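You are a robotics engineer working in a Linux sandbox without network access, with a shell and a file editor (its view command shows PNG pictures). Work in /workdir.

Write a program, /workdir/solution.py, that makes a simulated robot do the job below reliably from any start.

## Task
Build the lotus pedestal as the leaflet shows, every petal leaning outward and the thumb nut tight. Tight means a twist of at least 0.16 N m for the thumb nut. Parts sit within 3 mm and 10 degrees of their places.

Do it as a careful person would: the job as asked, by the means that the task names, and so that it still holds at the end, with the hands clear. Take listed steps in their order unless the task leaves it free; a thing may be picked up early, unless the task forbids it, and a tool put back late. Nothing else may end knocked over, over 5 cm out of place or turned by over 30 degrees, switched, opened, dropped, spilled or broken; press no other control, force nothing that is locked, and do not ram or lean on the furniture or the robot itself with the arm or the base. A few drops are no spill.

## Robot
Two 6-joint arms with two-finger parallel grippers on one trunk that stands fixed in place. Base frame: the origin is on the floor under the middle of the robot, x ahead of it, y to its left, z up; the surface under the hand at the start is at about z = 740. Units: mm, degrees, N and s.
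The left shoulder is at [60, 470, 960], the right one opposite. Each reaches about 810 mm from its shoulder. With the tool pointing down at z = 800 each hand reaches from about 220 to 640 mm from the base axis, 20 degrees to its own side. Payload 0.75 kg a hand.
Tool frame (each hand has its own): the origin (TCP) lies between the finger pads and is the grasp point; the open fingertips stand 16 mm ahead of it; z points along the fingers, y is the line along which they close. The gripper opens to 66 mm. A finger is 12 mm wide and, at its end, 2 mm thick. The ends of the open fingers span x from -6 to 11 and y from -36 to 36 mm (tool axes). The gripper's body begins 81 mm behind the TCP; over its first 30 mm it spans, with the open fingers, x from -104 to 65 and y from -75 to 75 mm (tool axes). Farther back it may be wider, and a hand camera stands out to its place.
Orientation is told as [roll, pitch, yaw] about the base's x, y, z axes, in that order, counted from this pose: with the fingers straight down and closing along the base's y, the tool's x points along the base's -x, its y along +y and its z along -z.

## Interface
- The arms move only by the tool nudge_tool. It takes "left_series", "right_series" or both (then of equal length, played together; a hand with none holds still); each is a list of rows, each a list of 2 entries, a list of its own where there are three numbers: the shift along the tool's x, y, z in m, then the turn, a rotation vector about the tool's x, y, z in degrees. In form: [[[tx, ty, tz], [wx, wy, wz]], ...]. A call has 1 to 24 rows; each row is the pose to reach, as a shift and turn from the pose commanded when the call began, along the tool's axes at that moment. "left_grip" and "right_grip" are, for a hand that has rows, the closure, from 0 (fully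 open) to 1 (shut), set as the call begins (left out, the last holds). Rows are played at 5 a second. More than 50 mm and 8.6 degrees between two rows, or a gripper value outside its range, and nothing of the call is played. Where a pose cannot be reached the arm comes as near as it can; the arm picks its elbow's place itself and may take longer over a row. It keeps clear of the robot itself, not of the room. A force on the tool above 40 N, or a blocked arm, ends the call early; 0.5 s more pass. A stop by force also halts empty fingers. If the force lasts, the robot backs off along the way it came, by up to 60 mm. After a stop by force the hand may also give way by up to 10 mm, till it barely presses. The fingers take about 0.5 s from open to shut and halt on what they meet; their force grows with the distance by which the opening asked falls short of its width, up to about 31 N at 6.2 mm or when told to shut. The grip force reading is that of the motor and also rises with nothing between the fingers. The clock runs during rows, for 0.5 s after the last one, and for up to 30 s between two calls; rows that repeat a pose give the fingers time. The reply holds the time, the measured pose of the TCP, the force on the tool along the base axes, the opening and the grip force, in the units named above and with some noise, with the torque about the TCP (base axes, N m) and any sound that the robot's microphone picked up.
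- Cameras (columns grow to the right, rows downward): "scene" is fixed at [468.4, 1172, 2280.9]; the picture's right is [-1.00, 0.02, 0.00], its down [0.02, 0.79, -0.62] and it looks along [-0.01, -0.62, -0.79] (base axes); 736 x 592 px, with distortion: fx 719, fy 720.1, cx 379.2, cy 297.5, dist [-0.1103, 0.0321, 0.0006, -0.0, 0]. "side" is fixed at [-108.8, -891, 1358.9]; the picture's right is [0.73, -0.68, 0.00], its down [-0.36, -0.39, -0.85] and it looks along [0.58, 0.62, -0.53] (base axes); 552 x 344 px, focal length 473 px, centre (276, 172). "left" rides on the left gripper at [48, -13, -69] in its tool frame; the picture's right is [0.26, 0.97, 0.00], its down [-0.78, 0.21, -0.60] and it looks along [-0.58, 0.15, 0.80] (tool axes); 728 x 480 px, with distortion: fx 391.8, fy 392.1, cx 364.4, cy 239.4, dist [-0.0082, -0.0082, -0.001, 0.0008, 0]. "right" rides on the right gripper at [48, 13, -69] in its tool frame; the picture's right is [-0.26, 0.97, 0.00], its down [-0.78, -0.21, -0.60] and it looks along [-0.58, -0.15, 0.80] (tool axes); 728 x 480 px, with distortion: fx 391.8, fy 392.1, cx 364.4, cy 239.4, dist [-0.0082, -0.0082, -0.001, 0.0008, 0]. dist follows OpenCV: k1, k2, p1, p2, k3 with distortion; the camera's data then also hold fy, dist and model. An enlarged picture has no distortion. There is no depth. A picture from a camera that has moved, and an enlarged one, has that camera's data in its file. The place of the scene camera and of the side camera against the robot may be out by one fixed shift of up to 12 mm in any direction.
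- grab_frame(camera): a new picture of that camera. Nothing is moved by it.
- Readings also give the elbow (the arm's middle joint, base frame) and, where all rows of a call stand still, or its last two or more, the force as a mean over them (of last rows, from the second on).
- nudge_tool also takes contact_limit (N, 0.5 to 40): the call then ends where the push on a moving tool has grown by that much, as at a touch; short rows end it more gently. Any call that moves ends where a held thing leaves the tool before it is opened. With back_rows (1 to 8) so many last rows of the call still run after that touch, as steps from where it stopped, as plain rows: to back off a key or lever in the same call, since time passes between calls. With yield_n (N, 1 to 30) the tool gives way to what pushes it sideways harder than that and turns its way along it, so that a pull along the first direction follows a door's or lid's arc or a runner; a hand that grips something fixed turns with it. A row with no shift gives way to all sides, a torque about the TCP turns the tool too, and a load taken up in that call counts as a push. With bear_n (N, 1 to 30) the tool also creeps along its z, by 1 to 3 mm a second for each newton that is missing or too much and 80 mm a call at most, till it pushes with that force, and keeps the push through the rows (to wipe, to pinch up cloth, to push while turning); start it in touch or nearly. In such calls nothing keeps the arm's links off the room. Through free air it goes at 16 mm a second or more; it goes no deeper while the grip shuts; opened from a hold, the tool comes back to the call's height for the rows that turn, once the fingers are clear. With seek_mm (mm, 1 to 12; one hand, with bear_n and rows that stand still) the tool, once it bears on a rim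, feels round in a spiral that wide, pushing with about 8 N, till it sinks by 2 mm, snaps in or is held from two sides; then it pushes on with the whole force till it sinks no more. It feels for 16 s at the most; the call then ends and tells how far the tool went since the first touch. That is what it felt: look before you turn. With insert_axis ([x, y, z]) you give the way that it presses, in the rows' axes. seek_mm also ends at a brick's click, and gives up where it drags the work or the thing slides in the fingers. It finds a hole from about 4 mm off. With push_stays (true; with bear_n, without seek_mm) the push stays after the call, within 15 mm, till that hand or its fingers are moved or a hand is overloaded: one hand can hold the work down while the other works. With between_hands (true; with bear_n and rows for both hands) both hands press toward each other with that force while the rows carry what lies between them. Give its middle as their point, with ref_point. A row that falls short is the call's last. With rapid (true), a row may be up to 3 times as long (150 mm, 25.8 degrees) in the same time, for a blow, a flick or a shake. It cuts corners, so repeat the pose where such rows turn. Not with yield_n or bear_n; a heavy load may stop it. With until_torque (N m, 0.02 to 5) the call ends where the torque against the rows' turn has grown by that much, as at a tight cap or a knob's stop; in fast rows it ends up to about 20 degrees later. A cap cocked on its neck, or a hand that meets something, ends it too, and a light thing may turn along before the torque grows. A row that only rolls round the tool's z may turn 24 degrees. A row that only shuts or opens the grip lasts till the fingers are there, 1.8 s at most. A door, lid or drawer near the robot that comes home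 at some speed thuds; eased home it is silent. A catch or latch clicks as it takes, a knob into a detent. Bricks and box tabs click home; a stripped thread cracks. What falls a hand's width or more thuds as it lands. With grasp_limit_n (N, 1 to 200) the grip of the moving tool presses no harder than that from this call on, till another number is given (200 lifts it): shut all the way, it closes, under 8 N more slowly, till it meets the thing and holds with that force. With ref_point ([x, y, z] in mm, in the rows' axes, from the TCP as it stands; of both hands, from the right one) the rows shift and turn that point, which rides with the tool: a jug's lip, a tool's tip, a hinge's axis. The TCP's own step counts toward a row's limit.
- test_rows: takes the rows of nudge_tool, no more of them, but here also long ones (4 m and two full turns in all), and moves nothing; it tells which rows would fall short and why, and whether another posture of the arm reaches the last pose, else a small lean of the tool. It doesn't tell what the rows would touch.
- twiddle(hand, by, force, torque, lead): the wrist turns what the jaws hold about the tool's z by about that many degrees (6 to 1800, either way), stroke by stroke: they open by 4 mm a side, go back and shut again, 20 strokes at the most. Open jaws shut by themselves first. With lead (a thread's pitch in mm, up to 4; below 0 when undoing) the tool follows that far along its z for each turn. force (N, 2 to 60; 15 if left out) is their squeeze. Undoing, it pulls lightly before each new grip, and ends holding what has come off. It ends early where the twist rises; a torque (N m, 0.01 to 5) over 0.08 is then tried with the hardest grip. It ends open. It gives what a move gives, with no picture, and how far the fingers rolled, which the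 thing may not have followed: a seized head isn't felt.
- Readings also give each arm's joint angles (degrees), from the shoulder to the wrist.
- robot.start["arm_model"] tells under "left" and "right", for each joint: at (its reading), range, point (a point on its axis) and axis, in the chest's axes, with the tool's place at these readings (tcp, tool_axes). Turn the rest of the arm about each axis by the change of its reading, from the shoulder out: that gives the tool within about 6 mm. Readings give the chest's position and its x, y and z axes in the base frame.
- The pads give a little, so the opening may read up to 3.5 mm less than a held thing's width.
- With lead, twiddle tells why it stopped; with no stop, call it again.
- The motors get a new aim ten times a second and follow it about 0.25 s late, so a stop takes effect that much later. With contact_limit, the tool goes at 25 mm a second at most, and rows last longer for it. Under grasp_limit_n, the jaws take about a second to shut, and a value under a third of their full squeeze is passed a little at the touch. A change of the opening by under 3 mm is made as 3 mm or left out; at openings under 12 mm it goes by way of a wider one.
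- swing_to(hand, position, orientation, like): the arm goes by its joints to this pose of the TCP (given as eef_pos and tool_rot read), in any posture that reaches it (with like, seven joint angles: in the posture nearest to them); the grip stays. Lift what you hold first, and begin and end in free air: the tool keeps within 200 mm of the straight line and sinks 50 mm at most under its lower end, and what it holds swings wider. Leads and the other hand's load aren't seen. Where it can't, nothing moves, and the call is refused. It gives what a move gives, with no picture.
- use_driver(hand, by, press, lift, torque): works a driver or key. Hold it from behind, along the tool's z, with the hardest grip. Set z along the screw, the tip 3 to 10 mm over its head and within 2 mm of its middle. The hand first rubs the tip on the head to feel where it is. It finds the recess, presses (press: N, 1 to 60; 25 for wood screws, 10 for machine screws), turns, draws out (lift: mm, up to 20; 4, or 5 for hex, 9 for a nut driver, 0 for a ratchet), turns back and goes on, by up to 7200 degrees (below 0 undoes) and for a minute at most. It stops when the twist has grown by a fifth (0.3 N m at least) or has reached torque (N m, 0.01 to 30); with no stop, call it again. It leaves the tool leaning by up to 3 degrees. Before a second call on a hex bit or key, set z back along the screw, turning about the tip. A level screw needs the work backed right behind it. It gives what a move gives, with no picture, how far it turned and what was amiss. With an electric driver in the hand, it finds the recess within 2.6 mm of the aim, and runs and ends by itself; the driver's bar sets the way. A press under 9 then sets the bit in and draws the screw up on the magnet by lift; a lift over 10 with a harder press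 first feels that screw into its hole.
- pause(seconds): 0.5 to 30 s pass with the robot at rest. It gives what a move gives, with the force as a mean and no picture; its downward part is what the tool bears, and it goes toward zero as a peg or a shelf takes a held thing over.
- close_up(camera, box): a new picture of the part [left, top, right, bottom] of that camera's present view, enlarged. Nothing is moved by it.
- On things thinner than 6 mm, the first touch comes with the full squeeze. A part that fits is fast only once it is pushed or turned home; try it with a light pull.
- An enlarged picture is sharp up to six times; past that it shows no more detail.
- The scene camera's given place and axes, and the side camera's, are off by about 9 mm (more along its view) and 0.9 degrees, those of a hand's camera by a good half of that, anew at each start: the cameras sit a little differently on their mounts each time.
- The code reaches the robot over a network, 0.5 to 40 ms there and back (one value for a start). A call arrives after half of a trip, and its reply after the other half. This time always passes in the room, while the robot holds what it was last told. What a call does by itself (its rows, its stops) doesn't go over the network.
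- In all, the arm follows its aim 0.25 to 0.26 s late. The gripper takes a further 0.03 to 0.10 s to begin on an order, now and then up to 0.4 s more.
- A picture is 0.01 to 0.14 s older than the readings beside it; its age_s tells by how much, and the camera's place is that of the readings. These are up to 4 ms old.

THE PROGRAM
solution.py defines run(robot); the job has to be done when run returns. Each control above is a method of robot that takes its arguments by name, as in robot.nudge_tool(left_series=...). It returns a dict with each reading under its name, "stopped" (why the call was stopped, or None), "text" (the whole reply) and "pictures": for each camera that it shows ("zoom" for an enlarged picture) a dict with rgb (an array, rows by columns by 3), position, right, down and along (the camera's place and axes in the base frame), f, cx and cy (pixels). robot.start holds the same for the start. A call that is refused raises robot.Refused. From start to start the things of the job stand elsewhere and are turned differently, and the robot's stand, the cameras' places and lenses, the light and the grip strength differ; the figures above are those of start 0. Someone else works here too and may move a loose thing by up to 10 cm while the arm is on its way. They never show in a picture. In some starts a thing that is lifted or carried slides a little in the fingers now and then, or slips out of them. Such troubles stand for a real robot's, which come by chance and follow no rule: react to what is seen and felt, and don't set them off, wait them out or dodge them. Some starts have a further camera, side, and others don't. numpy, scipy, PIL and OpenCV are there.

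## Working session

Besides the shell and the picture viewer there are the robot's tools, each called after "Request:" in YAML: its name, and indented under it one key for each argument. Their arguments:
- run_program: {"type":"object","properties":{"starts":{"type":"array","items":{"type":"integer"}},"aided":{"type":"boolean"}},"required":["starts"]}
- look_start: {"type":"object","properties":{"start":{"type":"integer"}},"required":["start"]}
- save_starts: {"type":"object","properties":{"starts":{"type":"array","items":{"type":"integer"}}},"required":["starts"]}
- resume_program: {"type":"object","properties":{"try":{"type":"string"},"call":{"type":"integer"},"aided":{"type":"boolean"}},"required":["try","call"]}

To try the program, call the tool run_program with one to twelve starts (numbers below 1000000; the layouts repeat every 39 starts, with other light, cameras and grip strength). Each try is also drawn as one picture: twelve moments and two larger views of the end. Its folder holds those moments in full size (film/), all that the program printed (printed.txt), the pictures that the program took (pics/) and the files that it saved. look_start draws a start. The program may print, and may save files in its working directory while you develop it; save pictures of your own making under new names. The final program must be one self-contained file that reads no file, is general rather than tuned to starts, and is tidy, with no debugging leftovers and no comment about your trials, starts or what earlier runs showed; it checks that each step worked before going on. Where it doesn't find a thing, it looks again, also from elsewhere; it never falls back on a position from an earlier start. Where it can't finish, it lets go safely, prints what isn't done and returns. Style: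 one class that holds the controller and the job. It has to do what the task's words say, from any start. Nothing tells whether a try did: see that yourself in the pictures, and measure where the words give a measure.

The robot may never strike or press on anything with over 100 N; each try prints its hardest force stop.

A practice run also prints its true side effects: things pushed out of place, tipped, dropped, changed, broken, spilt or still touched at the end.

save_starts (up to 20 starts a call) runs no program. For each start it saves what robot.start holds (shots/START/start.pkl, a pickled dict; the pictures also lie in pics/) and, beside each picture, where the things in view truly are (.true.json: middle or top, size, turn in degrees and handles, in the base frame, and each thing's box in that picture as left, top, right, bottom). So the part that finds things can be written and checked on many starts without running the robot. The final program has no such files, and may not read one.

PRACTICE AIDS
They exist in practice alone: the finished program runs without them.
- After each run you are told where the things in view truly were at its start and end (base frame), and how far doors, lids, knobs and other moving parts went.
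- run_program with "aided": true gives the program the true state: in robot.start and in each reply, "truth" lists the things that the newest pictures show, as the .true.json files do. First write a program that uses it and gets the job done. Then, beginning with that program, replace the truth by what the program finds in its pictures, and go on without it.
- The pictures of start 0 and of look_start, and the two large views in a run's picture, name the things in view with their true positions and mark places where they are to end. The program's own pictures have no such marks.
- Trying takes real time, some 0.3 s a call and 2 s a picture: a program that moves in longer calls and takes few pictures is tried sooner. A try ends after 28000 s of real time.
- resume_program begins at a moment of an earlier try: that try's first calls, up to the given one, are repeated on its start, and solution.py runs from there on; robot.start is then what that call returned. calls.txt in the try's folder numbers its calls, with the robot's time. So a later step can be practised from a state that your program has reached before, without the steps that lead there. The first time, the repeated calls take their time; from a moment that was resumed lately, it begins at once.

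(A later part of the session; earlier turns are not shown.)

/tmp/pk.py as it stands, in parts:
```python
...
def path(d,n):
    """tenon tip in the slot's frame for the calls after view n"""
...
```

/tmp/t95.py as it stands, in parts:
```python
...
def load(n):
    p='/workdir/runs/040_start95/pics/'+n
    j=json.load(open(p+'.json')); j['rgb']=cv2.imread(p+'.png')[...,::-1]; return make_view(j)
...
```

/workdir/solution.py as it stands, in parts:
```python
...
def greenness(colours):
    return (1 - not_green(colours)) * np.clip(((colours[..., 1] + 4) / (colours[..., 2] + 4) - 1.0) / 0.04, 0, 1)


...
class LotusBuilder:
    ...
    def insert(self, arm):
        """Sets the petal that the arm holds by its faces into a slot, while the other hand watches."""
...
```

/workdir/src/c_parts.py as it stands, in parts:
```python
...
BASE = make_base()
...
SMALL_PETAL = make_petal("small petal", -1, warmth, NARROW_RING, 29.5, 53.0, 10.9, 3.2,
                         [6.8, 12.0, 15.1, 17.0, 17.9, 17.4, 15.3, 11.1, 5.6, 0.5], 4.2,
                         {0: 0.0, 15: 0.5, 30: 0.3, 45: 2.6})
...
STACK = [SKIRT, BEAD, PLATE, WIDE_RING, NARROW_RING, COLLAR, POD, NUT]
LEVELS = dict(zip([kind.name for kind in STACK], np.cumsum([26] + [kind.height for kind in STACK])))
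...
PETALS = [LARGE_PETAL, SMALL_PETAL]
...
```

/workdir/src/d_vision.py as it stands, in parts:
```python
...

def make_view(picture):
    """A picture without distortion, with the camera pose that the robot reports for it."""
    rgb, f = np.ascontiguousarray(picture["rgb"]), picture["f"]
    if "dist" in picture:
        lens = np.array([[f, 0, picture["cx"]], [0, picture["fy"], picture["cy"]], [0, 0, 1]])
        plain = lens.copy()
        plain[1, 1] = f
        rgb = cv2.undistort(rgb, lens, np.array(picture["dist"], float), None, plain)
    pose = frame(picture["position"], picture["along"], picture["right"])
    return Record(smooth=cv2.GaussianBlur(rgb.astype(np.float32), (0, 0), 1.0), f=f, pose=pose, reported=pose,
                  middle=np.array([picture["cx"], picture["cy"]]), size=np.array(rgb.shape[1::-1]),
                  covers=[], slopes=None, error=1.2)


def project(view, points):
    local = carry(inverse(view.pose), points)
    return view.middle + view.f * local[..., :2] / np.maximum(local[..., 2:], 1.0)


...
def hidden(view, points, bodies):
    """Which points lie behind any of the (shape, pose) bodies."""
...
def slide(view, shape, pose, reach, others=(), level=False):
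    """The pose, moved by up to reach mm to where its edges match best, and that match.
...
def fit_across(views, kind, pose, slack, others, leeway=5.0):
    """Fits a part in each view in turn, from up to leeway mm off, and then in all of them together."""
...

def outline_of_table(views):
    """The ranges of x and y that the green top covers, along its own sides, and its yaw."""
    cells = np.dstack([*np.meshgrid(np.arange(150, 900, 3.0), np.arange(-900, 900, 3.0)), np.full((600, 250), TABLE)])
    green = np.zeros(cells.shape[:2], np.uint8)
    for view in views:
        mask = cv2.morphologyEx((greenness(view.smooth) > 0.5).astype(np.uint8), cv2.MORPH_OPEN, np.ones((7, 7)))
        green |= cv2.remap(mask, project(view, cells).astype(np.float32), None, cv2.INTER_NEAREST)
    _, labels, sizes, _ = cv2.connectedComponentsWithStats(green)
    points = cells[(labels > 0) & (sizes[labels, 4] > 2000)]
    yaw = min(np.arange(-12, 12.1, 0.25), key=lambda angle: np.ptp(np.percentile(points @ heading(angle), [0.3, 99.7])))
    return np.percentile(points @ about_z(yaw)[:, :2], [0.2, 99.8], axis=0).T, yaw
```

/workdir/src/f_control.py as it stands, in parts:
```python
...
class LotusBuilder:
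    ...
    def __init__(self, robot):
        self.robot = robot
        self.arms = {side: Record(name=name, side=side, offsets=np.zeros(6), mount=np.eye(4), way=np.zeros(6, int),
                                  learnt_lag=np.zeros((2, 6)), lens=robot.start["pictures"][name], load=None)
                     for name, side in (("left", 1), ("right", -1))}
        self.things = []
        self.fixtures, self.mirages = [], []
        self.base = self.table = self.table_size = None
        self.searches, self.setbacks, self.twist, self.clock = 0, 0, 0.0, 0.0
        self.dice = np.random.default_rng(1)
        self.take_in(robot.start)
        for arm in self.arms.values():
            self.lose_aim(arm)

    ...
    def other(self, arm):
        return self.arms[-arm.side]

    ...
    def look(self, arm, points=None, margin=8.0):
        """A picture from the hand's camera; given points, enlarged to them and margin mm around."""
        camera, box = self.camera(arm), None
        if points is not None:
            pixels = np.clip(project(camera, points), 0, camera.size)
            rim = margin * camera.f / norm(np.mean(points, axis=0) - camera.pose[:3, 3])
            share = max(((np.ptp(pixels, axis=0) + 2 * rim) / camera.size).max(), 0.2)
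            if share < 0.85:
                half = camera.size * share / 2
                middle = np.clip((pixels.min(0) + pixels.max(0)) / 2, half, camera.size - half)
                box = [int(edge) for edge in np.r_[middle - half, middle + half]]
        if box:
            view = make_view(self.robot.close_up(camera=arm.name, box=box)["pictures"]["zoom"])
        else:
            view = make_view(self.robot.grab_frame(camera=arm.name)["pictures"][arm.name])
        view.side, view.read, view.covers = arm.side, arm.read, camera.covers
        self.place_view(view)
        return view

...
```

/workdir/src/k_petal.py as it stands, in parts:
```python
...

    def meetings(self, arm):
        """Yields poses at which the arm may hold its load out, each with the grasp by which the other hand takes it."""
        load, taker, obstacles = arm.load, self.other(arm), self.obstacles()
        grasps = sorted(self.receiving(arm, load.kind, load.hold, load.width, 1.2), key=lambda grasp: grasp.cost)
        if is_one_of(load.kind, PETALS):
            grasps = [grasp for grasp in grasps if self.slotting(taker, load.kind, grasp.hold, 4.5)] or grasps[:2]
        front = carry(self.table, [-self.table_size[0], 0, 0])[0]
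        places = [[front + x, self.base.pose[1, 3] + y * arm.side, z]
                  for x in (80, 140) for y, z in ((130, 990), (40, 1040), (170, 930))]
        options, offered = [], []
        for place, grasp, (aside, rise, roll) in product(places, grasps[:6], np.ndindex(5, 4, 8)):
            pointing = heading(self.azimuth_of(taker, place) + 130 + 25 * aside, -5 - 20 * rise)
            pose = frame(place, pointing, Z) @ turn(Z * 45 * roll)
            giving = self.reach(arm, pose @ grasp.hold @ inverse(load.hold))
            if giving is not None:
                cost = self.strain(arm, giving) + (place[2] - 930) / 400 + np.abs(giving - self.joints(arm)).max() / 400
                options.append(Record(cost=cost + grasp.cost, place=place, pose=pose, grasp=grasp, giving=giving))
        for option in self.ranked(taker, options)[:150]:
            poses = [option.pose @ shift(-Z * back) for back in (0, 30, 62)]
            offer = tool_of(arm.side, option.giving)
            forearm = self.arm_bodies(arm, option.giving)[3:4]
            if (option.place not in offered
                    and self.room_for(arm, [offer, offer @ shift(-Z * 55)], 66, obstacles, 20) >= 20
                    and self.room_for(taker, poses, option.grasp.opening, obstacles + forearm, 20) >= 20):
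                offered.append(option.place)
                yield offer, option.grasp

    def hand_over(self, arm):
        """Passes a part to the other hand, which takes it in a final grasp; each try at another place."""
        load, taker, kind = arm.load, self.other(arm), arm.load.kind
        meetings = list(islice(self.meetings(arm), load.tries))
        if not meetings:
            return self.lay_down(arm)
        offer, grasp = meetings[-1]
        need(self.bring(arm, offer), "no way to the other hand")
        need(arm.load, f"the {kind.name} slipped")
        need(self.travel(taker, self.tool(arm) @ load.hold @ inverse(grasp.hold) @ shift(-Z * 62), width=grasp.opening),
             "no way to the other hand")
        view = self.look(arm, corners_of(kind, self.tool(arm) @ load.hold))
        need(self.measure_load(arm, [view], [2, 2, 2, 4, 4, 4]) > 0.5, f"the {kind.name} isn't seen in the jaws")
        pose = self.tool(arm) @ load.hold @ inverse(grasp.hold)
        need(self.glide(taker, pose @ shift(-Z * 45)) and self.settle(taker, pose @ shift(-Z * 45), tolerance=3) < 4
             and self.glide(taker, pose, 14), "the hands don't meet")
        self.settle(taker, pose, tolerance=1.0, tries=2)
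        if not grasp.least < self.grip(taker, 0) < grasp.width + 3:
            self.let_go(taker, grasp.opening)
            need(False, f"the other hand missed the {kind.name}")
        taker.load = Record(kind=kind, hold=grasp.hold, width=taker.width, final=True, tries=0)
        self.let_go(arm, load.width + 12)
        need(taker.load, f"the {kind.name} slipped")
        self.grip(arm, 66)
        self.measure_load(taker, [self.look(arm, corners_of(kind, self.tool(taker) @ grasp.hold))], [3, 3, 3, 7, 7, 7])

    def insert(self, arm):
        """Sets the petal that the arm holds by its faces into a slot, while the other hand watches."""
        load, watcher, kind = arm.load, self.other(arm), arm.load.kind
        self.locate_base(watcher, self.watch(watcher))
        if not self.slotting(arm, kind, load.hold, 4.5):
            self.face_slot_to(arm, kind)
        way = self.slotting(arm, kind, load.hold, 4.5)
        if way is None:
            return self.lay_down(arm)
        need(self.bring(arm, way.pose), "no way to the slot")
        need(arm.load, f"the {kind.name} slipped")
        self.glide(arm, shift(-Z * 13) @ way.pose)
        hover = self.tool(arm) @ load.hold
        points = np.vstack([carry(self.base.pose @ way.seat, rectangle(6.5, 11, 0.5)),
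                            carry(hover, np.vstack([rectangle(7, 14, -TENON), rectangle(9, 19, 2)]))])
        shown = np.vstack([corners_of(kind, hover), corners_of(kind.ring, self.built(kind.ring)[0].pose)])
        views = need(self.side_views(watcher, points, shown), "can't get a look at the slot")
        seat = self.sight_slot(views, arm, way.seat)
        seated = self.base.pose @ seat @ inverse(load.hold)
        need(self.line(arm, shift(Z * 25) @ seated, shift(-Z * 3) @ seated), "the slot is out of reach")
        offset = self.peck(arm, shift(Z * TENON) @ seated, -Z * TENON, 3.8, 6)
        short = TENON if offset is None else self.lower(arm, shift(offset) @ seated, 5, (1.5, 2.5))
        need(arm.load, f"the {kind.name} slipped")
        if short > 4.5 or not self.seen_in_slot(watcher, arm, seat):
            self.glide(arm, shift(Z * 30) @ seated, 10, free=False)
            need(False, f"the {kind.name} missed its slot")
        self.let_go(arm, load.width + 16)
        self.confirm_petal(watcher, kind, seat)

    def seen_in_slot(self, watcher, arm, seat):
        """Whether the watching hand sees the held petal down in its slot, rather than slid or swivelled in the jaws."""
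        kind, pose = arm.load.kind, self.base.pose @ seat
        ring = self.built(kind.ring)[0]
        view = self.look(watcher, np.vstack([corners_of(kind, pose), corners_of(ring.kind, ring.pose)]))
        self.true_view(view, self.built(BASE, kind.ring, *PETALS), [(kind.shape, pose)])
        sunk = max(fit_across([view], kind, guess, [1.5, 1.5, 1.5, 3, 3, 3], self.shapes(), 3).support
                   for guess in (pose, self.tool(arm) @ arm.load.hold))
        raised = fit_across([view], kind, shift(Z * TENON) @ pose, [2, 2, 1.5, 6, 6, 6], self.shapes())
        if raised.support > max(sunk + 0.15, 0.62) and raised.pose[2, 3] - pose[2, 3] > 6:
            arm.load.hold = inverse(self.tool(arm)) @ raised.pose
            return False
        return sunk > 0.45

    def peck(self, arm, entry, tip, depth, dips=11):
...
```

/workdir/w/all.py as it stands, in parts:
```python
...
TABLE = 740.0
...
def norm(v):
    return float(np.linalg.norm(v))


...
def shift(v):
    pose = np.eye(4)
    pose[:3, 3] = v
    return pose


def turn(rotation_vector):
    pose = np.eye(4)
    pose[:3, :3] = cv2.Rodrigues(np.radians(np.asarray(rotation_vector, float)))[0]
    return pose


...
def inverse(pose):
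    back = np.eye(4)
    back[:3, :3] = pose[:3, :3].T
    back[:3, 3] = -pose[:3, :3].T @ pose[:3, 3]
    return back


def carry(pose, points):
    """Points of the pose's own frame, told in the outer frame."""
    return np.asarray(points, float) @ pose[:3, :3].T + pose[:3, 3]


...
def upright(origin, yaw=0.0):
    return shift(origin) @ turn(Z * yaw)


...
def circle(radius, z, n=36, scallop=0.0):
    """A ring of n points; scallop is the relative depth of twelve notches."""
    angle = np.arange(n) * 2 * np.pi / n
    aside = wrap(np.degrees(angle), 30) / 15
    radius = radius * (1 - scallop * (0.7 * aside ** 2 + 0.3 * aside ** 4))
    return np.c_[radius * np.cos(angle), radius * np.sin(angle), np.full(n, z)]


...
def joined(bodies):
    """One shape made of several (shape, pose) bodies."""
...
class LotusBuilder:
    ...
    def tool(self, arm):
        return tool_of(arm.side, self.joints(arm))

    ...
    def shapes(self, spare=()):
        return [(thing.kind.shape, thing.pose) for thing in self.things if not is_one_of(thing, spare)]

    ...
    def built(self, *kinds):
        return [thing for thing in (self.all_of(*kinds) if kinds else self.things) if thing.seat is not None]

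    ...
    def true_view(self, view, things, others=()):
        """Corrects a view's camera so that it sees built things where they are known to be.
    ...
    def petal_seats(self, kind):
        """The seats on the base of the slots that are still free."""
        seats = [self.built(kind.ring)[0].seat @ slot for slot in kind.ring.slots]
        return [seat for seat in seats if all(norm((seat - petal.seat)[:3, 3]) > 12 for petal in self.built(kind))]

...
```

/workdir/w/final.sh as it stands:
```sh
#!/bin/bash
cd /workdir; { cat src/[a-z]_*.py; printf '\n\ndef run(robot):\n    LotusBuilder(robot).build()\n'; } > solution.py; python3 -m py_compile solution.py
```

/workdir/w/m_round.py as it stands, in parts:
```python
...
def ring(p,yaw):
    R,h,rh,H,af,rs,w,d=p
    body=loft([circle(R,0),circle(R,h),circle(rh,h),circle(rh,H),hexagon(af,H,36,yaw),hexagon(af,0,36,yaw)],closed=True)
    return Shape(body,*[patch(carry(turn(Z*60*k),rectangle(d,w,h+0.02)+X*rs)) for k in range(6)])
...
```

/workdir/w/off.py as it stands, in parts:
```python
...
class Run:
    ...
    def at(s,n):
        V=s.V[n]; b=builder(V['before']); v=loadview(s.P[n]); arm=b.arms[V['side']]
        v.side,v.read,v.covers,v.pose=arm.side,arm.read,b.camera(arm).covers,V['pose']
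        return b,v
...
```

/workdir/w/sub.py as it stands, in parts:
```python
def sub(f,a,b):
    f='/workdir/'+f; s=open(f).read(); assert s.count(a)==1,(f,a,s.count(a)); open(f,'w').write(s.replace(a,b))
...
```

View /tmp/m.png

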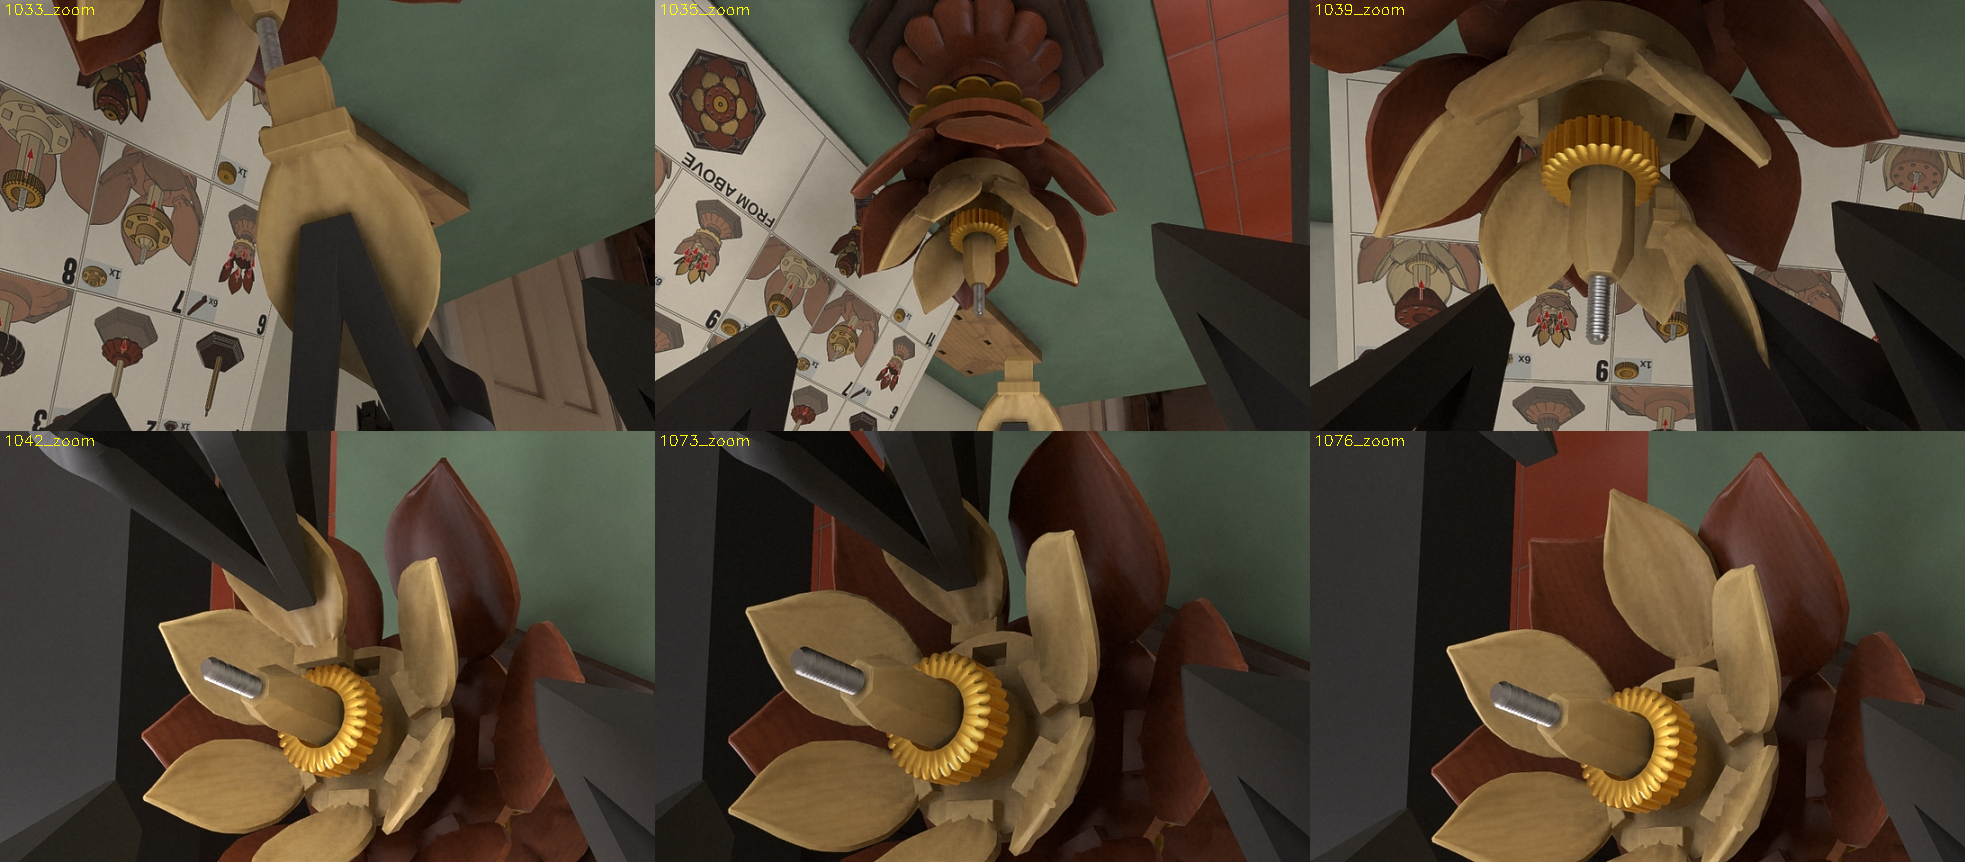

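```bash
cd /workdir && python3 - <<'E'
import sys; sys.path.insert(0,'w')
from sub import sub
sub('src/d_vision.py','''def make_view(picture):
    """A picture without distortion, with the camera pose that the robot reports for it."""
    rgb, f = np.ascontiguousarray(picture["rgb"]), picture["f"]
''','''def table_hue(rgb):
    """The colour of the greenest quarter of a picture, as a share of its green."""
    colours = cv2.resize(rgb, None, fx=0.125, fy=0.125, interpolation=cv2.INTER_AREA).reshape(-1, 3) + 4.0
    colours = colours[colours[:, 1] >= min(40, np.median(colours[:, 1]))]
    hues = colours / colours[:, 1:2]
    return np.median(hues[np.argsort(hues[:, 0])[:len(hues) // 4]], axis=0)


def cooled(rgb, hue):
    """A picture in which the table has that hue, rid of a warm cast. What is overexposed stays so."""
    gains = np.clip(TABLE_HUE / hue, [0.85, 1, 1], [1, 1, 1.1])
    gains = gains + (1 - gains) * np.clip((rgb - 215.0) / 40, 0, 1)
    return np.round(rgb * gains).astype(np.uint8)


def make_view(picture, hue):
    """A picture without distortion or warm cast, with the camera pose that the robot reports for it."""
    rgb, f = cooled(picture["rgb"], hue), picture["f"]
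''')
sub('src/d_vision.py','''def table_hue(rgb):''','''TABLE_HUE = np.array([0.86, 1, 0.81])


def table_hue(rgb):''')
sub('src/f_control.py','''            view = make_view(self.robot.close_up(camera=arm.name, box=box)["pictures"]["zoom"])
        else:
            view = make_view(self.robot.grab_frame(camera=arm.name)["pictures"][arm.name])
''','''            picture = self.robot.close_up(camera=arm.name, box=box)["pictures"]["zoom"]
        else:
            picture = self.robot.grab_frame(camera=arm.name)["pictures"][arm.name]
        if not arm.hues or not box and self.table is None:
            arm.hues.append(table_hue(np.ascontiguousarray(picture["rgb"])))
        view = make_view(picture, np.median(arm.hues, axis=0))
''')
sub('src/f_control.py','''learnt_lag=np.zeros((2, 6)), lens=robot.start["pictures"][name], load=None)''','''learnt_lag=np.zeros((2, 6)), lens=robot.start["pictures"][name], hues=[], load=None)''')
E
bash w/final.sh; python3 w/lint.py; head -12 src/d_vision.py; grep -n "smooth\|\[\"rgb\"\]" src/g_calib.py | head
cat > /tmp/t65.py <<'E'
import sys,json,cv2,numpy as np,glob,os,time
sys.path.insert(0,'/workdir')
from solution import *
def pic(p):
    j=json.load(open(p[:-4]+'.json')); j['rgb']=np.ascontiguousarray(cv2.imread(p)[...,::-1]); return j
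for run in ('041_start65','040_start94','041_start71','041_start73','041_start66'):
    d='/workdir/runs/'+run
    calls=[l.split() for l in open(d+'/calls.txt')]; calls=[c for c in calls if c[3] in('close_up','grab_frame')]
    ps=sorted([f for f in glob.glob(d+'/pics/*.png') if '/000_' not in f],key=lambda f:int(os.path.basename(f).split('_')[0]))
    ts=np.array([float(c[1]) for c in calls]); end=np.argmax(np.diff(ts[:45])*(ts[:44]>100))+1
    hues={c:np.median([table_hue(pic(p)['rgb']) for p in ps[:end] if c in p],0) for c in('left','right')}
    t=time.time(); vs=[make_view(pic(p),hues['left' if 'left' in p else 'right']) for p in ps[end-14:end]]; t=time.time()-t
    print(run,hues,outline_of_table(vs)[0].round().tolist(),outline_of_table([make_view(pic(p),TABLE_HUE) for p in ps[end-14:end]])[0].round().tolist(),round(t/14,3))
    if '65' in run:
        ims=[]
        for v in vs[:7]+[make_view(pic(d+'/pics/'+n+'.png'),hues['right']) for n in ('233_right','244_right','247_right')]:
            im=v.smooth[...,::-1].astype(np.uint8).copy(); g=(greenness(v.smooth)*255).astype(np.uint8)
            ims.append(cv2.resize(np.vstack([im,np.dstack([g]*3)]),None,fx=.5,fy=.5))
        cv2.imwrite('/tmp/a.png',np.vstack([np.hstack(ims[:5]),np.hstack(ims[5:])]))
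E
python3 /tmp/t65.py; grep -n "make_view\|^exec\|import" w/off.py
```

```text
undefined []
unused ['LotusBuilder']
self? set() unused methods {'build'}
long 0 lines 2823
# ---------------------------------------------------------------- pictures

TABLE_HUE = np.array([0.86, 1, 0.81])


def table_hue(rgb):
    """The colour of the greenest quarter of a picture, as a share of its green."""
    colours = cv2.resize(rgb, None, fx=0.125, fy=0.125, interpolation=cv2.INTER_AREA).reshape(-1, 3) + 4.0
    colours = colours[colours[:, 1] >= min(40, np.median(colours[:, 1]))]
    hues = colours / colours[:, 1:2]
    return np.median(hues[np.argsort(hues[:, 0])[:len(hues) // 4]], axis=0)

50:        view.smooth = view.slopes = None
041_start65 {'left': array([0.84269663, 1.        , 0.8255814 ]), 'right': array([0.95266106, 1.        , 0.77777778])} [[246.0, 714.0], [-686.0, 711.0]] [[232.0, 693.0], [-231.0, 729.0]] 0.038
040_start94 {'left': array([0.91877963, 1.        , 0.78171411]), 'right': array([0.87386364, 1.        , 0.81349608])} [[292.0, 813.0], [-668.0, 766.0]] [[292.0, 812.0], [-668.0, 764.0]] 0.035
041_start71 {'left': array([0.87209302, 1.        , 0.85964912]), 'right': array([0.90816327, 1.        , 0.7826087 ])} [[202.0, 659.0], [-788.0, 599.0]] [[203.0, 659.0], [-787.0, 598.0]] 0.032
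041_start73 {'left': array([0.8884743 , 1.        , 0.80824772]), 'right': array([0.89690722, 1.        , 0.7706422 ])} [[216.0, 719.0], [-658.0, 725.0]] [[219.0, 717.0], [-660.0, 720.0]] 0.04
041_start66 {'left': array([0.8389954, 1.       , 0.8870582]), 'right': array([0.89932886, 1.        , 0.84810127])} [[204.0, 720.0], [-590.0, 759.0]] [[204.0, 720.0], [-590.0, 759.0]] 0.037
1:exec(open('/workdir/w/dev.py').read())
2:import re
```

View /tmp/a.png

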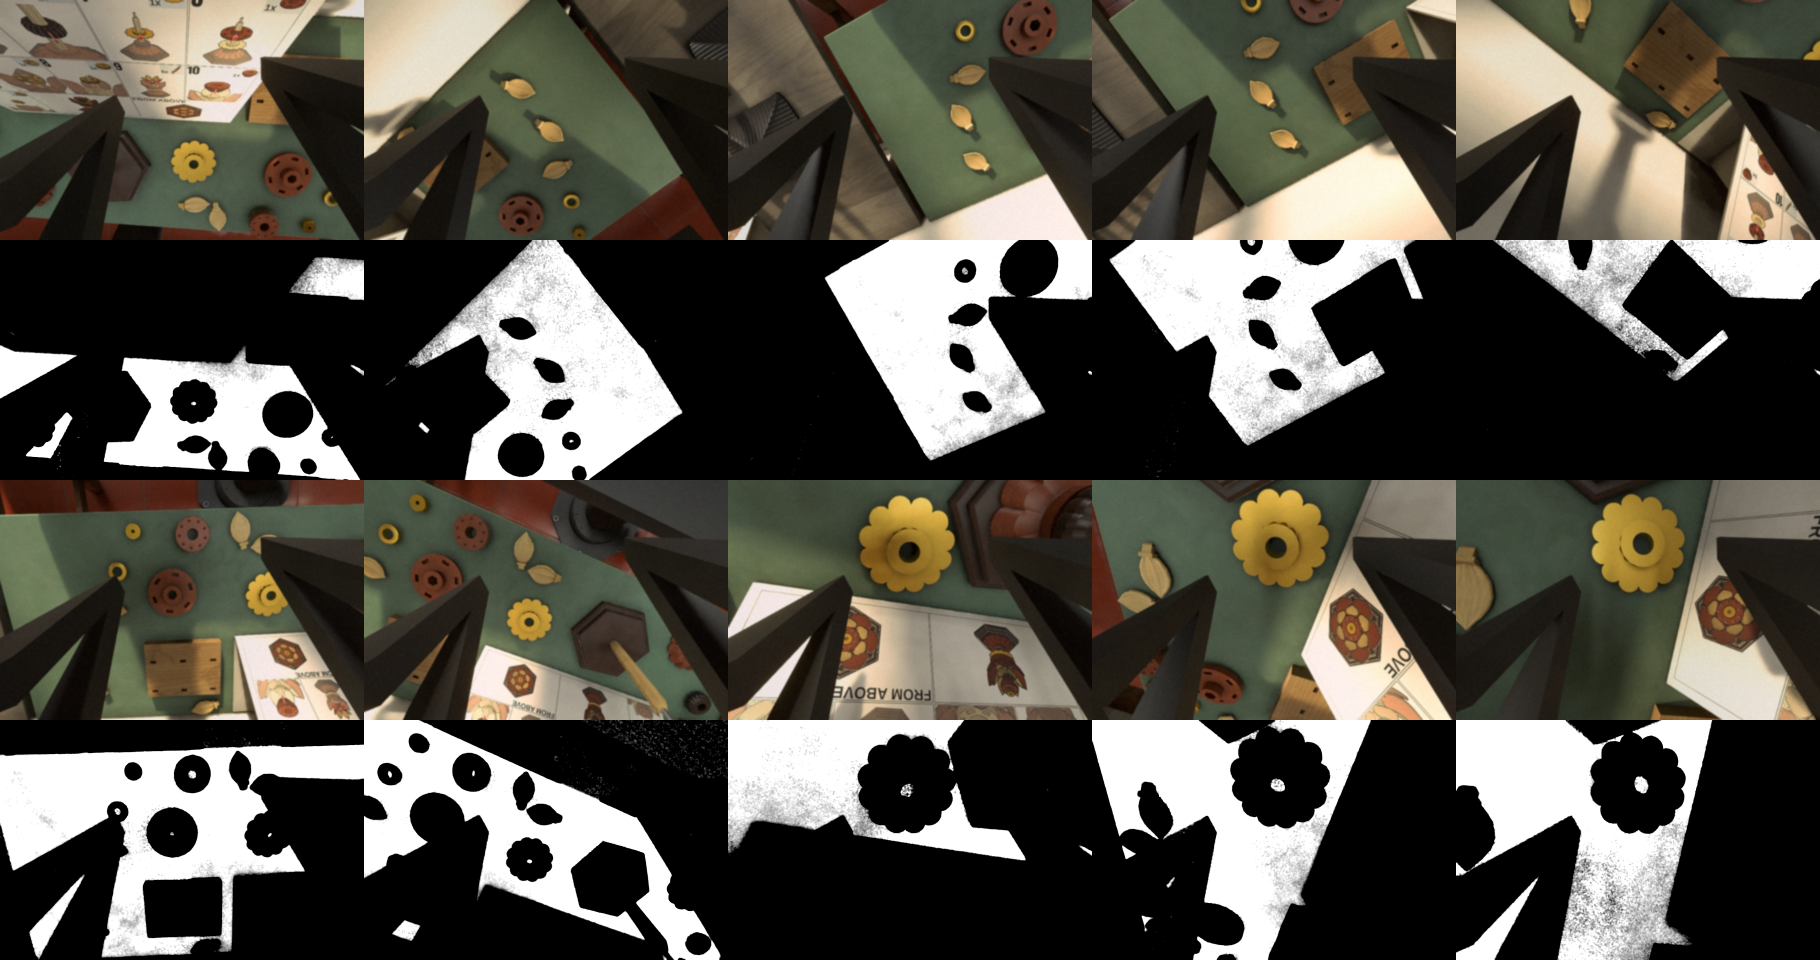

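```bash
cd /workdir && grep -n "^def rectangle" -A4 src/*.py | cut -d- -f3-; grep -n "slots" src/c_parts.py; grep -n "^def hidden" -A10 src/d_vision.py; grep -n "make_view" w/dev.py; cat > w/o9.py <<'E'
exec(open('/workdir/w/off.py').read())
import json,cv2
_mv=make_view
def make_view(p,h=TABLE_HUE): return _mv(p,h)
def mouth(view,pose):
    def light(points):
        return cv2.remap(view.smooth[...,0],project(view,carry(pose,points))[None].astype(np.float32),None,cv2.INTER_LINEAR)[0]
    g=np.array([[x,y,0] for x in(-1,0,1) for y in(-1,0,1)],float)
    inner=np.median(light(g*[1.2,2.8,0])); outer=light(np.delete(g,4,0)*[4.5,7,0])
    return inner/np.percentile(outer,25), inner/np.median(outer), hidden(view,pose[None,:3,3],view.covers)[0]
def probe(b,view,kind,seat):
    pose=b.base.pose@seat
    b.true_view(view,b.built(BASE,kind.ring,*PETALS),[(kind.shape,pose)])
    return np.r_[mouth(view,pose),kind is SMALL_PETAL]
np.set_printoptions(precision=2,suppress=True,linewidth=150)
p='/workdir/runs/041_start70/pics/1073_zoom'
j=json.load(open(p+'.json')); j['rgb']=cv2.imread(p+'.png')[...,::-1]; v=make_view(j)
base=upright([385,-35,TABLE],0); parts=[]; seats={}
for k,y in zip(STACK[:6],(-69,-28,68,58,-3,-82)):
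    seats[k.name]=upright(Z*LEVELS[k.name],y)
for k in STACK[3:6]: parts.append((k.shape,seats[k.name]))
parts.append((BASE.shape,turn(Z*117)))
whole=Record(shape=joined([(joined(parts),shift(-Z*140))]),tint=None); P=base@shift(Z*140)
g=slide(v,whole.shape,P,25,[])[0]; f=fit_across([v],whole,g,[6,6,6,3,3,4],[]); print('fit',f.support); v.pose=P@inverse(f.pose)@v.pose; v.error=0.35
im=v.smooth[...,::-1].astype(np.uint8).copy()
for s in SMALL_PETAL.ring.slots:
    pose=base@seats[SMALL_PETAL.ring.name]@s; px=project(v,pose[:3,3]); cv2.circle(im,tuple(int(a) for a in px),3,(0,255,0),-1)
    ff=fit_across([v],SMALL_PETAL,pose,[1.5,1.5,1.5,3,3,3],[(whole.shape,P)],3)
    print(px.round(),np.array(mouth(v,pose)),round(ff.support,2),(inverse(pose)@ff.pose)[:3,3])
cv2.imwrite('/tmp/a.png',im)
rows=pickle.load(open('/tmp/rows.pkl','rb')); R={}; A=[];B=[]
for sup,d,n,res,after,dips in rows:
    r=R.get(d) or R.setdefault(d,Run(d))
    b,v=r.at(n); arm=b.arms[-v.side]; kind=arm.load.kind; held=b.tool(arm)@arm.load.hold
    seat=min(b.petal_seats(kind),key=lambda s:norm((b.base.pose@s-held)[:3,3]))
    A.append(probe(b,v,kind,seat))
    if len(A)%4==0:
        m=max(k for k in r.V if k<n); b2,v2=r.at(m); B.append(probe(b2,v2,kind,seat))
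A=np.array(A);B=np.array(B)
print(A[np.argsort(A[:,0])[:10]]); print(np.percentile(B,[0,10,25,50,75,90],axis=0)); print(np.bincount([r[5] for r in rows]))
E
time python3 w/o9.py 2>&1 | tail -32
```

```text
src/b_mesh.py:40:def rectangle(x, y, z):
    """A ring with the ranges x and y; a single number is a width about zero."""
    x, y = (sorted(span) if np.ndim(span) else (-span / 2, span / 2) for span in (x, y))
    return np.array([[x[0], y[0], z], [x[1], y[0], z], [x[1], y[1], z], [x[0], y[1], z]], float)

55:    slots = [turn(Z * (slot_yaw + 60 * k)) @ shift([slot_radius, 0, 14]) for k in range(6)]
58:    mouths = [mouth(carry(slot, rectangle(6.5, slot_width, 0.02))) for slot in slots]
61:    ring.slots = slots
88:    """A plank with slots, in which petals stand leaning toward the robot."""
89:    slots = [upright([x, y, 17.5], 180) for x in (-22.2, 47.8) for y in (-pitch, 0, pitch)]
91:    mouths = [mouth(carry(slot, rectangle(6.5, slot_width, 0.02))) for slot in slots]
92:    return Record(name=name, tint=warmth, count=1, slots=slots, size=(124, width), height=17.5,
53:def hidden(view, points, bodies):
54-    """Which points lie behind any of the (shape, pose) bodies."""
55-    eye = view.pose[:3, 3]
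56-    rays = (points - eye).astype(np.float32)
57-    limit = 1 + 0.35 / np.linalg.norm(rays, axis=1)[:, None]
58-    covered = np.zeros(len(points), bool)
59-    pixels = project(view, points)
60-    for shape, pose in bodies:
61-        corners = carry(pose, shape.points)
62-        drawn = project(view, corners)
63-        near = ~covered & ((pixels >= drawn.min(0)) & (pixels <= drawn.max(0))).all(1)
8:    v=make_view(j); v.path=path
fit 0.136953038495195
[481. 139.] [1.04 0.94 0.  ] 0.12 [0. 0. 0.]
[403. 101.] [0.82 0.35 0.  ] 0.15 [0. 0. 0.]
[327. 166.] [1.06 1.01 0.  ] 0.05 [0. 0. 0.]
[318. 263.] [2.93 1.82 0.  ] 0.07 [0. 0. 0.]
[386. 308.] [1.57 1.14 0.  ] 0.27 [0. 0. 0.]
[472. 249.] [1.33 1.15 0.  ] 0.13 [0. 0. 0.]
[[0.48 0.4  0.   0.  ]
 [0.52 0.41 0.   0.  ]
 [0.56 0.45 0.   0.  ]
 [0.61 0.51 0.   0.  ]
 [0.62 0.59 0.   0.  ]
 [0.64 0.54 0.   0.  ]
 [0.69 0.53 0.   0.  ]
 [0.71 0.67 0.   0.  ]
 [0.77 0.55 0.   0.  ]
 [0.78 0.6  0.   0.  ]]
[[0.2  0.15 0.   0.  ]
 [0.25 0.21 0.   0.  ]
 [0.31 0.25 0.   0.  ]
 [0.41 0.32 0.   0.  ]
 [0.5  0.42 0.   1.  ]
 [0.68 0.6  0.   1.  ]]
[  0 208  29   3   2   0   2   0   0   0   1]
real	0m27.247s
user	0m24.180s
sys	0m1.393s
```

View /tmp/a.png

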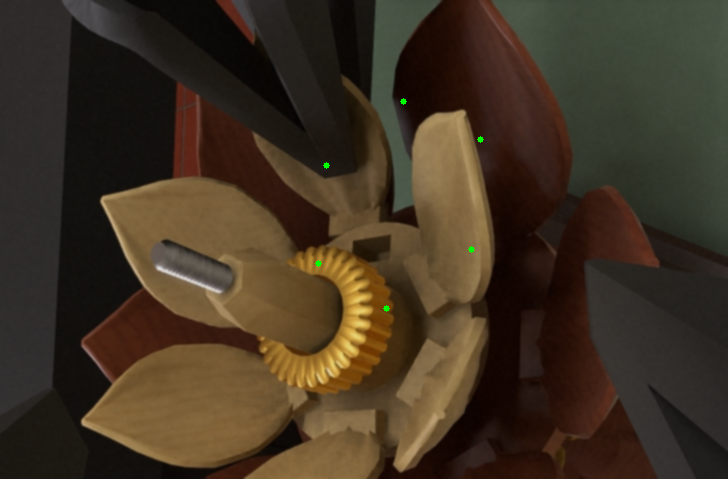

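```bash
cd /workdir && python3 - <<'E'
import sys; sys.path.insert(0,'w')
from sub import sub
sub('src/k_petal.py','''        """Whether the watching hand sees the held petal down in its slot, rather than slid or swivelled in the jaws."""
''','''        """Whether the watching hand sees the held petal down in its slot, not beside it or slid in the jaws."""
''')
sub('src/k_petal.py','''        sunk = max(fit_across([view], kind, guess, [1.5, 1.5, 1.5, 3, 3, 3], self.shapes(), 3).support
                   for guess in (pose, self.tool(arm) @ arm.load.hold))
''','''        sunk = fit_across([view], kind, pose, [1.5, 1.5, 1.5, 3, 3, 3], self.shapes(), 3).support
''')
sub('src/k_petal.py','''        return sunk > 0.45
''','''        return sunk > 0.45 and shade_of_mouth(view, pose) > (0.65 if kind is SMALL_PETAL else 0.45)
''')
sub('src/k_petal.py','if short > 4.5 or not','if short > 3.5 or not')
sub('src/d_vision.py','''def outline_of_table(views):''','''def shade_of_mouth(view, slot):
    """How bright a slot's mouth is against what lies around it; an empty one is dark."""
    grid = np.array([[x, y, 0.0] for x in (-1, 0, 1) for y in (-1, 0, 1)])
    points = carry(slot, np.vstack([grid * [1.2, 2.8, 0], np.delete(grid, 4, 0) * [4.5, 7, 0]]))
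    reds = cv2.remap(view.smooth, project(view, points)[None].astype(np.float32), None, cv2.INTER_LINEAR)[0, :, 0] + 1
    return np.median(reds[:9]) / np.percentile(reds[9:], 25)


def outline_of_table(views):''')
E
bash w/final.sh; python3 w/lint.py; sed -n 1,12p w/dev.py; sed -i 's/v=make_view(j); v.path/v=make_view(j,TABLE_HUE); v.path/' w/dev.py
cat > w/o10.py <<'E'
exec(open('/workdir/w/off.py').read())
import time,inspect as I
src=open('/workdir/src/k_petal.py').read()
a=src.index('    def meetings'); body=src[a:src.index('    def hand_over')]
import textwrap
body=textwrap.dedent(body).replace('yield offer, option.grasp','yield option')
ns={}; exec(body,globals(),ns); old=ns['meetings']
ns={}; exec(body.replace("options.append(Record(cost=cost + grasp.cost,","options.append(Record(cost=cost + grasp.cost + 1.2*(norm(place[:2]-self.base.pose[:2,3])<110) + (front+140-place[0])/150,"),globals(),ns); new=ns['meetings']
rows=pickle.load(open('/tmp/rows.pkl','rb')); ds=sorted({r[1] for r in rows})[int(sys.argv[1])::2]; t0=time.time()
for d in ds:
    r=Run(d); last=-99; got=0
    for n in sorted(r.V)[len(r.V)//4:]:
        if n-last<150 or got>2 or time.time()-t0>50: continue
        try: b,v=r.at(n)
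        except Exception: continue
        arm=b.arms[v.side]
        if arm.load and not arm.load.final and not b.other(arm).load:
            last=n; got+=1; front=carry(b.table,[-b.table_size[0],0,0])[0]; out=[]
            for f in (old,new):
                o=next(f(b,arm),None)
                out.append(o and (round(o.place[0]-front),round(norm(o.place[:2]-b.base.pose[:2,3])),o.place[2],round(float(o.cost),2),round(float(o.grasp.cost),2)))
            print(d[-12:],n,arm.load.kind.name[:5],out,flush=True)
E
(OMP_NUM_THREADS=1 timeout 70 python3 w/o10.py 0 > /tmp/o0 2>&1 &  OMP_NUM_THREADS=1 timeout 70 python3 w/o10.py 1 > /tmp/o1 2>&1; wait); cat /tmp/o0 /tmp/o1 | cut -c1-150; grep -n "    def bring" -A16 src/f_control.py; grep -n "    def travel" -A24 src/f_control.py
```

```text
undefined []
unused ['LotusBuilder']
self? set() unused methods {'build'}
long 0 lines 2830
import sys,json,pickle,glob,time,os
for f in sorted(glob.glob('/workdir/src/[a-z]_*.py')): pass
exec(compile(''.join(open(f).read() for f in sorted(glob.glob('/workdir/src/[a-z]_*.py'))),'/workdir/w/all.py','exec'))
open('/workdir/w/all.py','w').write(''.join(open(f).read() for f in sorted(glob.glob('/workdir/src/[a-z]_*.py'))))
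exec(open('/workdir/w/draw.py').read())
def loadview(path):
    j=json.load(open(path[:-4]+'.json')); j['rgb']=cv2.imread(path)[:,:,::-1].copy()
    v=make_view(j); v.path=path
    return v
def runpics(d):
    L=pickle.load(open(d+'/log.pkl','rb')); ps=[p for p in sorted(glob.glob(d+'/pics/*.png'),key=lambda p:int(os.path.basename(p).split('_')[0])) if '/000_' not in p]
    out=[]; st={}; ps=ps[len(ps)-sum('left_eef_pos' not in r for r in L):]
/029_start10 272 large [(80, 132, 990, 0.71, 0.12), (140, 135, 990, 0.81, 0.12)]
/029_start10 435 large [(80, 172, 930, 1.28, 0.55), (140, 174, 930, 1.31, 0.59)]
/029_start10 619 small [(80, 46, 1040, 1.05, 0.43), (80, 132, 990, 1.51, 0.43)]
/029_start19 267 large [(140, 137, 990, 0.48, 0.01), (140, 137, 990, 0.48, 0.01)]
/029_start19 417 large [(80, 171, 930, 0.68, 0.0), (140, 175, 930, 0.74, 0.0)]
/029_start19 581 small [(80, 41, 1040, 1.79, 0.67), (80, 130, 990, 2.33, 0.67)]
/029_start25 288 large [(80, 53, 1040, 0.65, 0.01), (140, 133, 990, 0.65, 0.01)]
/029_start25 455 large [(80, 55, 1040, 1.59, 0.66), (140, 171, 930, 1.62, 0.66)]
/029_start25 606 small [(80, 174, 930, 0.99, 0.56), (140, 132, 990, 1.19, 0.69)]
/029_start28 231 large [(80, 170, 930, 0.56, 0.01), (140, 178, 930, 0.64, 0.01)]
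/029_start28 458 large [(80, 130, 990, 1.41, 0.73), (140, 140, 990, 1.59, 0.73)]
/029_start28 637 small [(80, 170, 930, 0.7, 0.4), (140, 141, 990, 0.97, 0.4)]
/029_start30 233 large [(140, 172, 930, 0.37, 0.01), (140, 172, 930, 0.37, 0.01)]
/029_start30 405 large [(80, 173, 930, 0.64, 0.1), (140, 172, 930, 0.69, 0.07)]
/029_start30 591 small [(80, 133, 990, 0.95, 0.41), (80, 133, 990, 1.35, 0.41)]
/035_start14 272 large [(140, 70, 1040, 0.99, 0.31), (140, 142, 990, 1.24, 0.31)]
/035_start14 424 large [(80, 170, 930, 0.86, 0.21), (140, 143, 990, 1.06, 0.28)]
/035_start14 592 small [(140, 71, 1040, 1.1, 0.4), (80, 130, 990, 1.56, 0.4)]
/035_start31 279 large [(140, 171, 930, 0.32, 0.01), (140, 171, 930, 0.32, 0.01)]
/035_start31 431 large [(80, 174, 930, 0.9, 0.17), (140, 171, 930, 0.95, 0.11)]
/035_start31 613 small [(140, 132, 990, 1.03, 0.4), (140, 132, 990, 1.03, 0.4)]
/035_start34 284 large [(80, 170, 930, 0.57, 0.01), (140, 176, 930, 0.59, 0.01)]
/035_start34 506 large [(80, 170, 930, 0.82, 0.24), (140, 139, 990, 0.98, 0.24)]
/035_start34 672 small [(80, 41, 1040, 0.87, 0.42), (140, 139, 990, 1.02, 0.42)]
/035_start36 229 large [(80, 130, 990, 0.41, 0.02), (140, 139, 990, 0.7, 0.01)]
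/035_start36 381 large [None, None]
/035_start36 578 small [(80, 40, 1040, 0.94, 0.41), (140, 141, 990, 1.1, 0.41)]
/035_start38 233 large [(80, 171, 930, 0.42, 0.01), (140, 175, 930, 0.56, 0.01)]
/035_start38 413 large [(80, 172, 930, 0.69, 0.0), (140, 174, 930, 0.83, 0.0)]
/035_start38 597 small [(80, 48, 1040, 1.13, 0.44), (80, 133, 990, 1.84, 0.44)]
/029_start17 502 large [(80, 40, 1040, 1.16, 0.03), (80, 130, 990, 1.62, 0.16)]
/029_start23 231 large [(80, 55, 1040, 0.38, 0.0), (140, 132, 990, 0.42, 0.0)]
/029_start23 404 large [None, None]
/029_start23 554 small [(140, 133, 990, 1.05, 0.4), (140, 133, 990, 1.05, 0.4)]
/029_start27 264 large [(80, 170, 930, 0.66, 0.01), (140, 141, 990, 0.75, 0.01)]
/029_start27 482 large [(80, 170, 930, 0.3, 0.02), (140, 179, 930, 0.31, 0.02)]
/029_start27 644 small [(80, 170, 930, 0.83, 0.4), (140, 178, 930, 0.86, 0.4)]
/029_start29 285 large [(80, 171, 930, 0.47, 0.01), (140, 175, 930, 0.55, 0.01)]
/029_start29 567 large [None, None]
/029_start29 760 small [(80, 131, 990, 1.68, 0.87), (80, 131, 990, 2.08, 0.87)]
s/029_start7 211 large [(80, 172, 930, 0.43, 0.01), (140, 173, 930, 0.45, 0.01)]
s/029_start7 367 large [(80, 50, 1040, 0.59, 0.01), (140, 133, 990, 0.62, 0.01)]
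s/029_start7 612 small [(80, 173, 930, 0.93, 0.42), (140, 133, 990, 1.08, 0.42)]
/035_start23 356 large [(80, 173, 930, 0.66, 0.16), (140, 172, 930, 0.73, 0.16)]
315:    def bring(self, arm, pose, **options):
316-        """Travels to the pose; if need be, the other hand makes way first."""
317-        return self.travel(arm, pose, **options) or self.park(self.other(arm)) and self.travel(arm, pose, **options)
318-
319-    def park(self, arm):
320-        return self.travel(arm, frame([400, 400 * arm.side, 1020], -Z, heading(180 - 12 * arm.side)))
321-
322-    # ------------------------------------------------------------ looking
323-
324-    def place_view(self, view):
325-        """Gives a view its camera's true pose."""
326-        arm = self.arms[view.side]
327-        view.pose = (tool_of(arm.side, view.read + arm.offsets) @ inverse(tool_of(arm.side, view.read))
328-                     @ view.reported @ arm.mount)
329-
330-    def covers(self, arm, pose=None, own=True):
331-        """The shapes of a hand that hide things from a camera."""
303:    def travel(self, arm, pose, **options):
304-        """Takes the tool to the pose by a clear route."""
305-        goal = self.reach(arm, pose)
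306-        if goal is None or self.clearance(self.arm_bodies(arm, goal), self.obstacles(arm), 4) < 3:
307-            return False
308-        route = self.route_to(arm, goal)
309-        if route is None and self.edge_away(arm):
310-            route = self.route_to(arm, goal)
311-        if route is not None and not arm.anchored:
312-            self.anchor(arm)
313-        return route is not None and self.follow({arm.side: route}, 36.0 if arm.load else 45.0, **options)
314-
315-    def bring(self, arm, pose, **options):
316-        """Travels to the pose; if need be, the other hand makes way first."""
317-        return self.travel(arm, pose, **options) or self.park(self.other(arm)) and self.travel(arm, pose, **options)
318-
319-    def park(self, arm):
320-        return self.travel(arm, frame([400, 400 * arm.side, 1020], -Z, heading(180 - 12 * arm.side)))
321-
322-    # ------------------------------------------------------------ looking
323-
324-    def place_view(self, view):
325-        """Gives a view its camera's true pose."""
326-        arm = self.arms[view.side]
327-        view.pose = (tool_of(arm.side, view.read + arm.offsets) @ inverse(tool_of(arm.side, view.read))
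```

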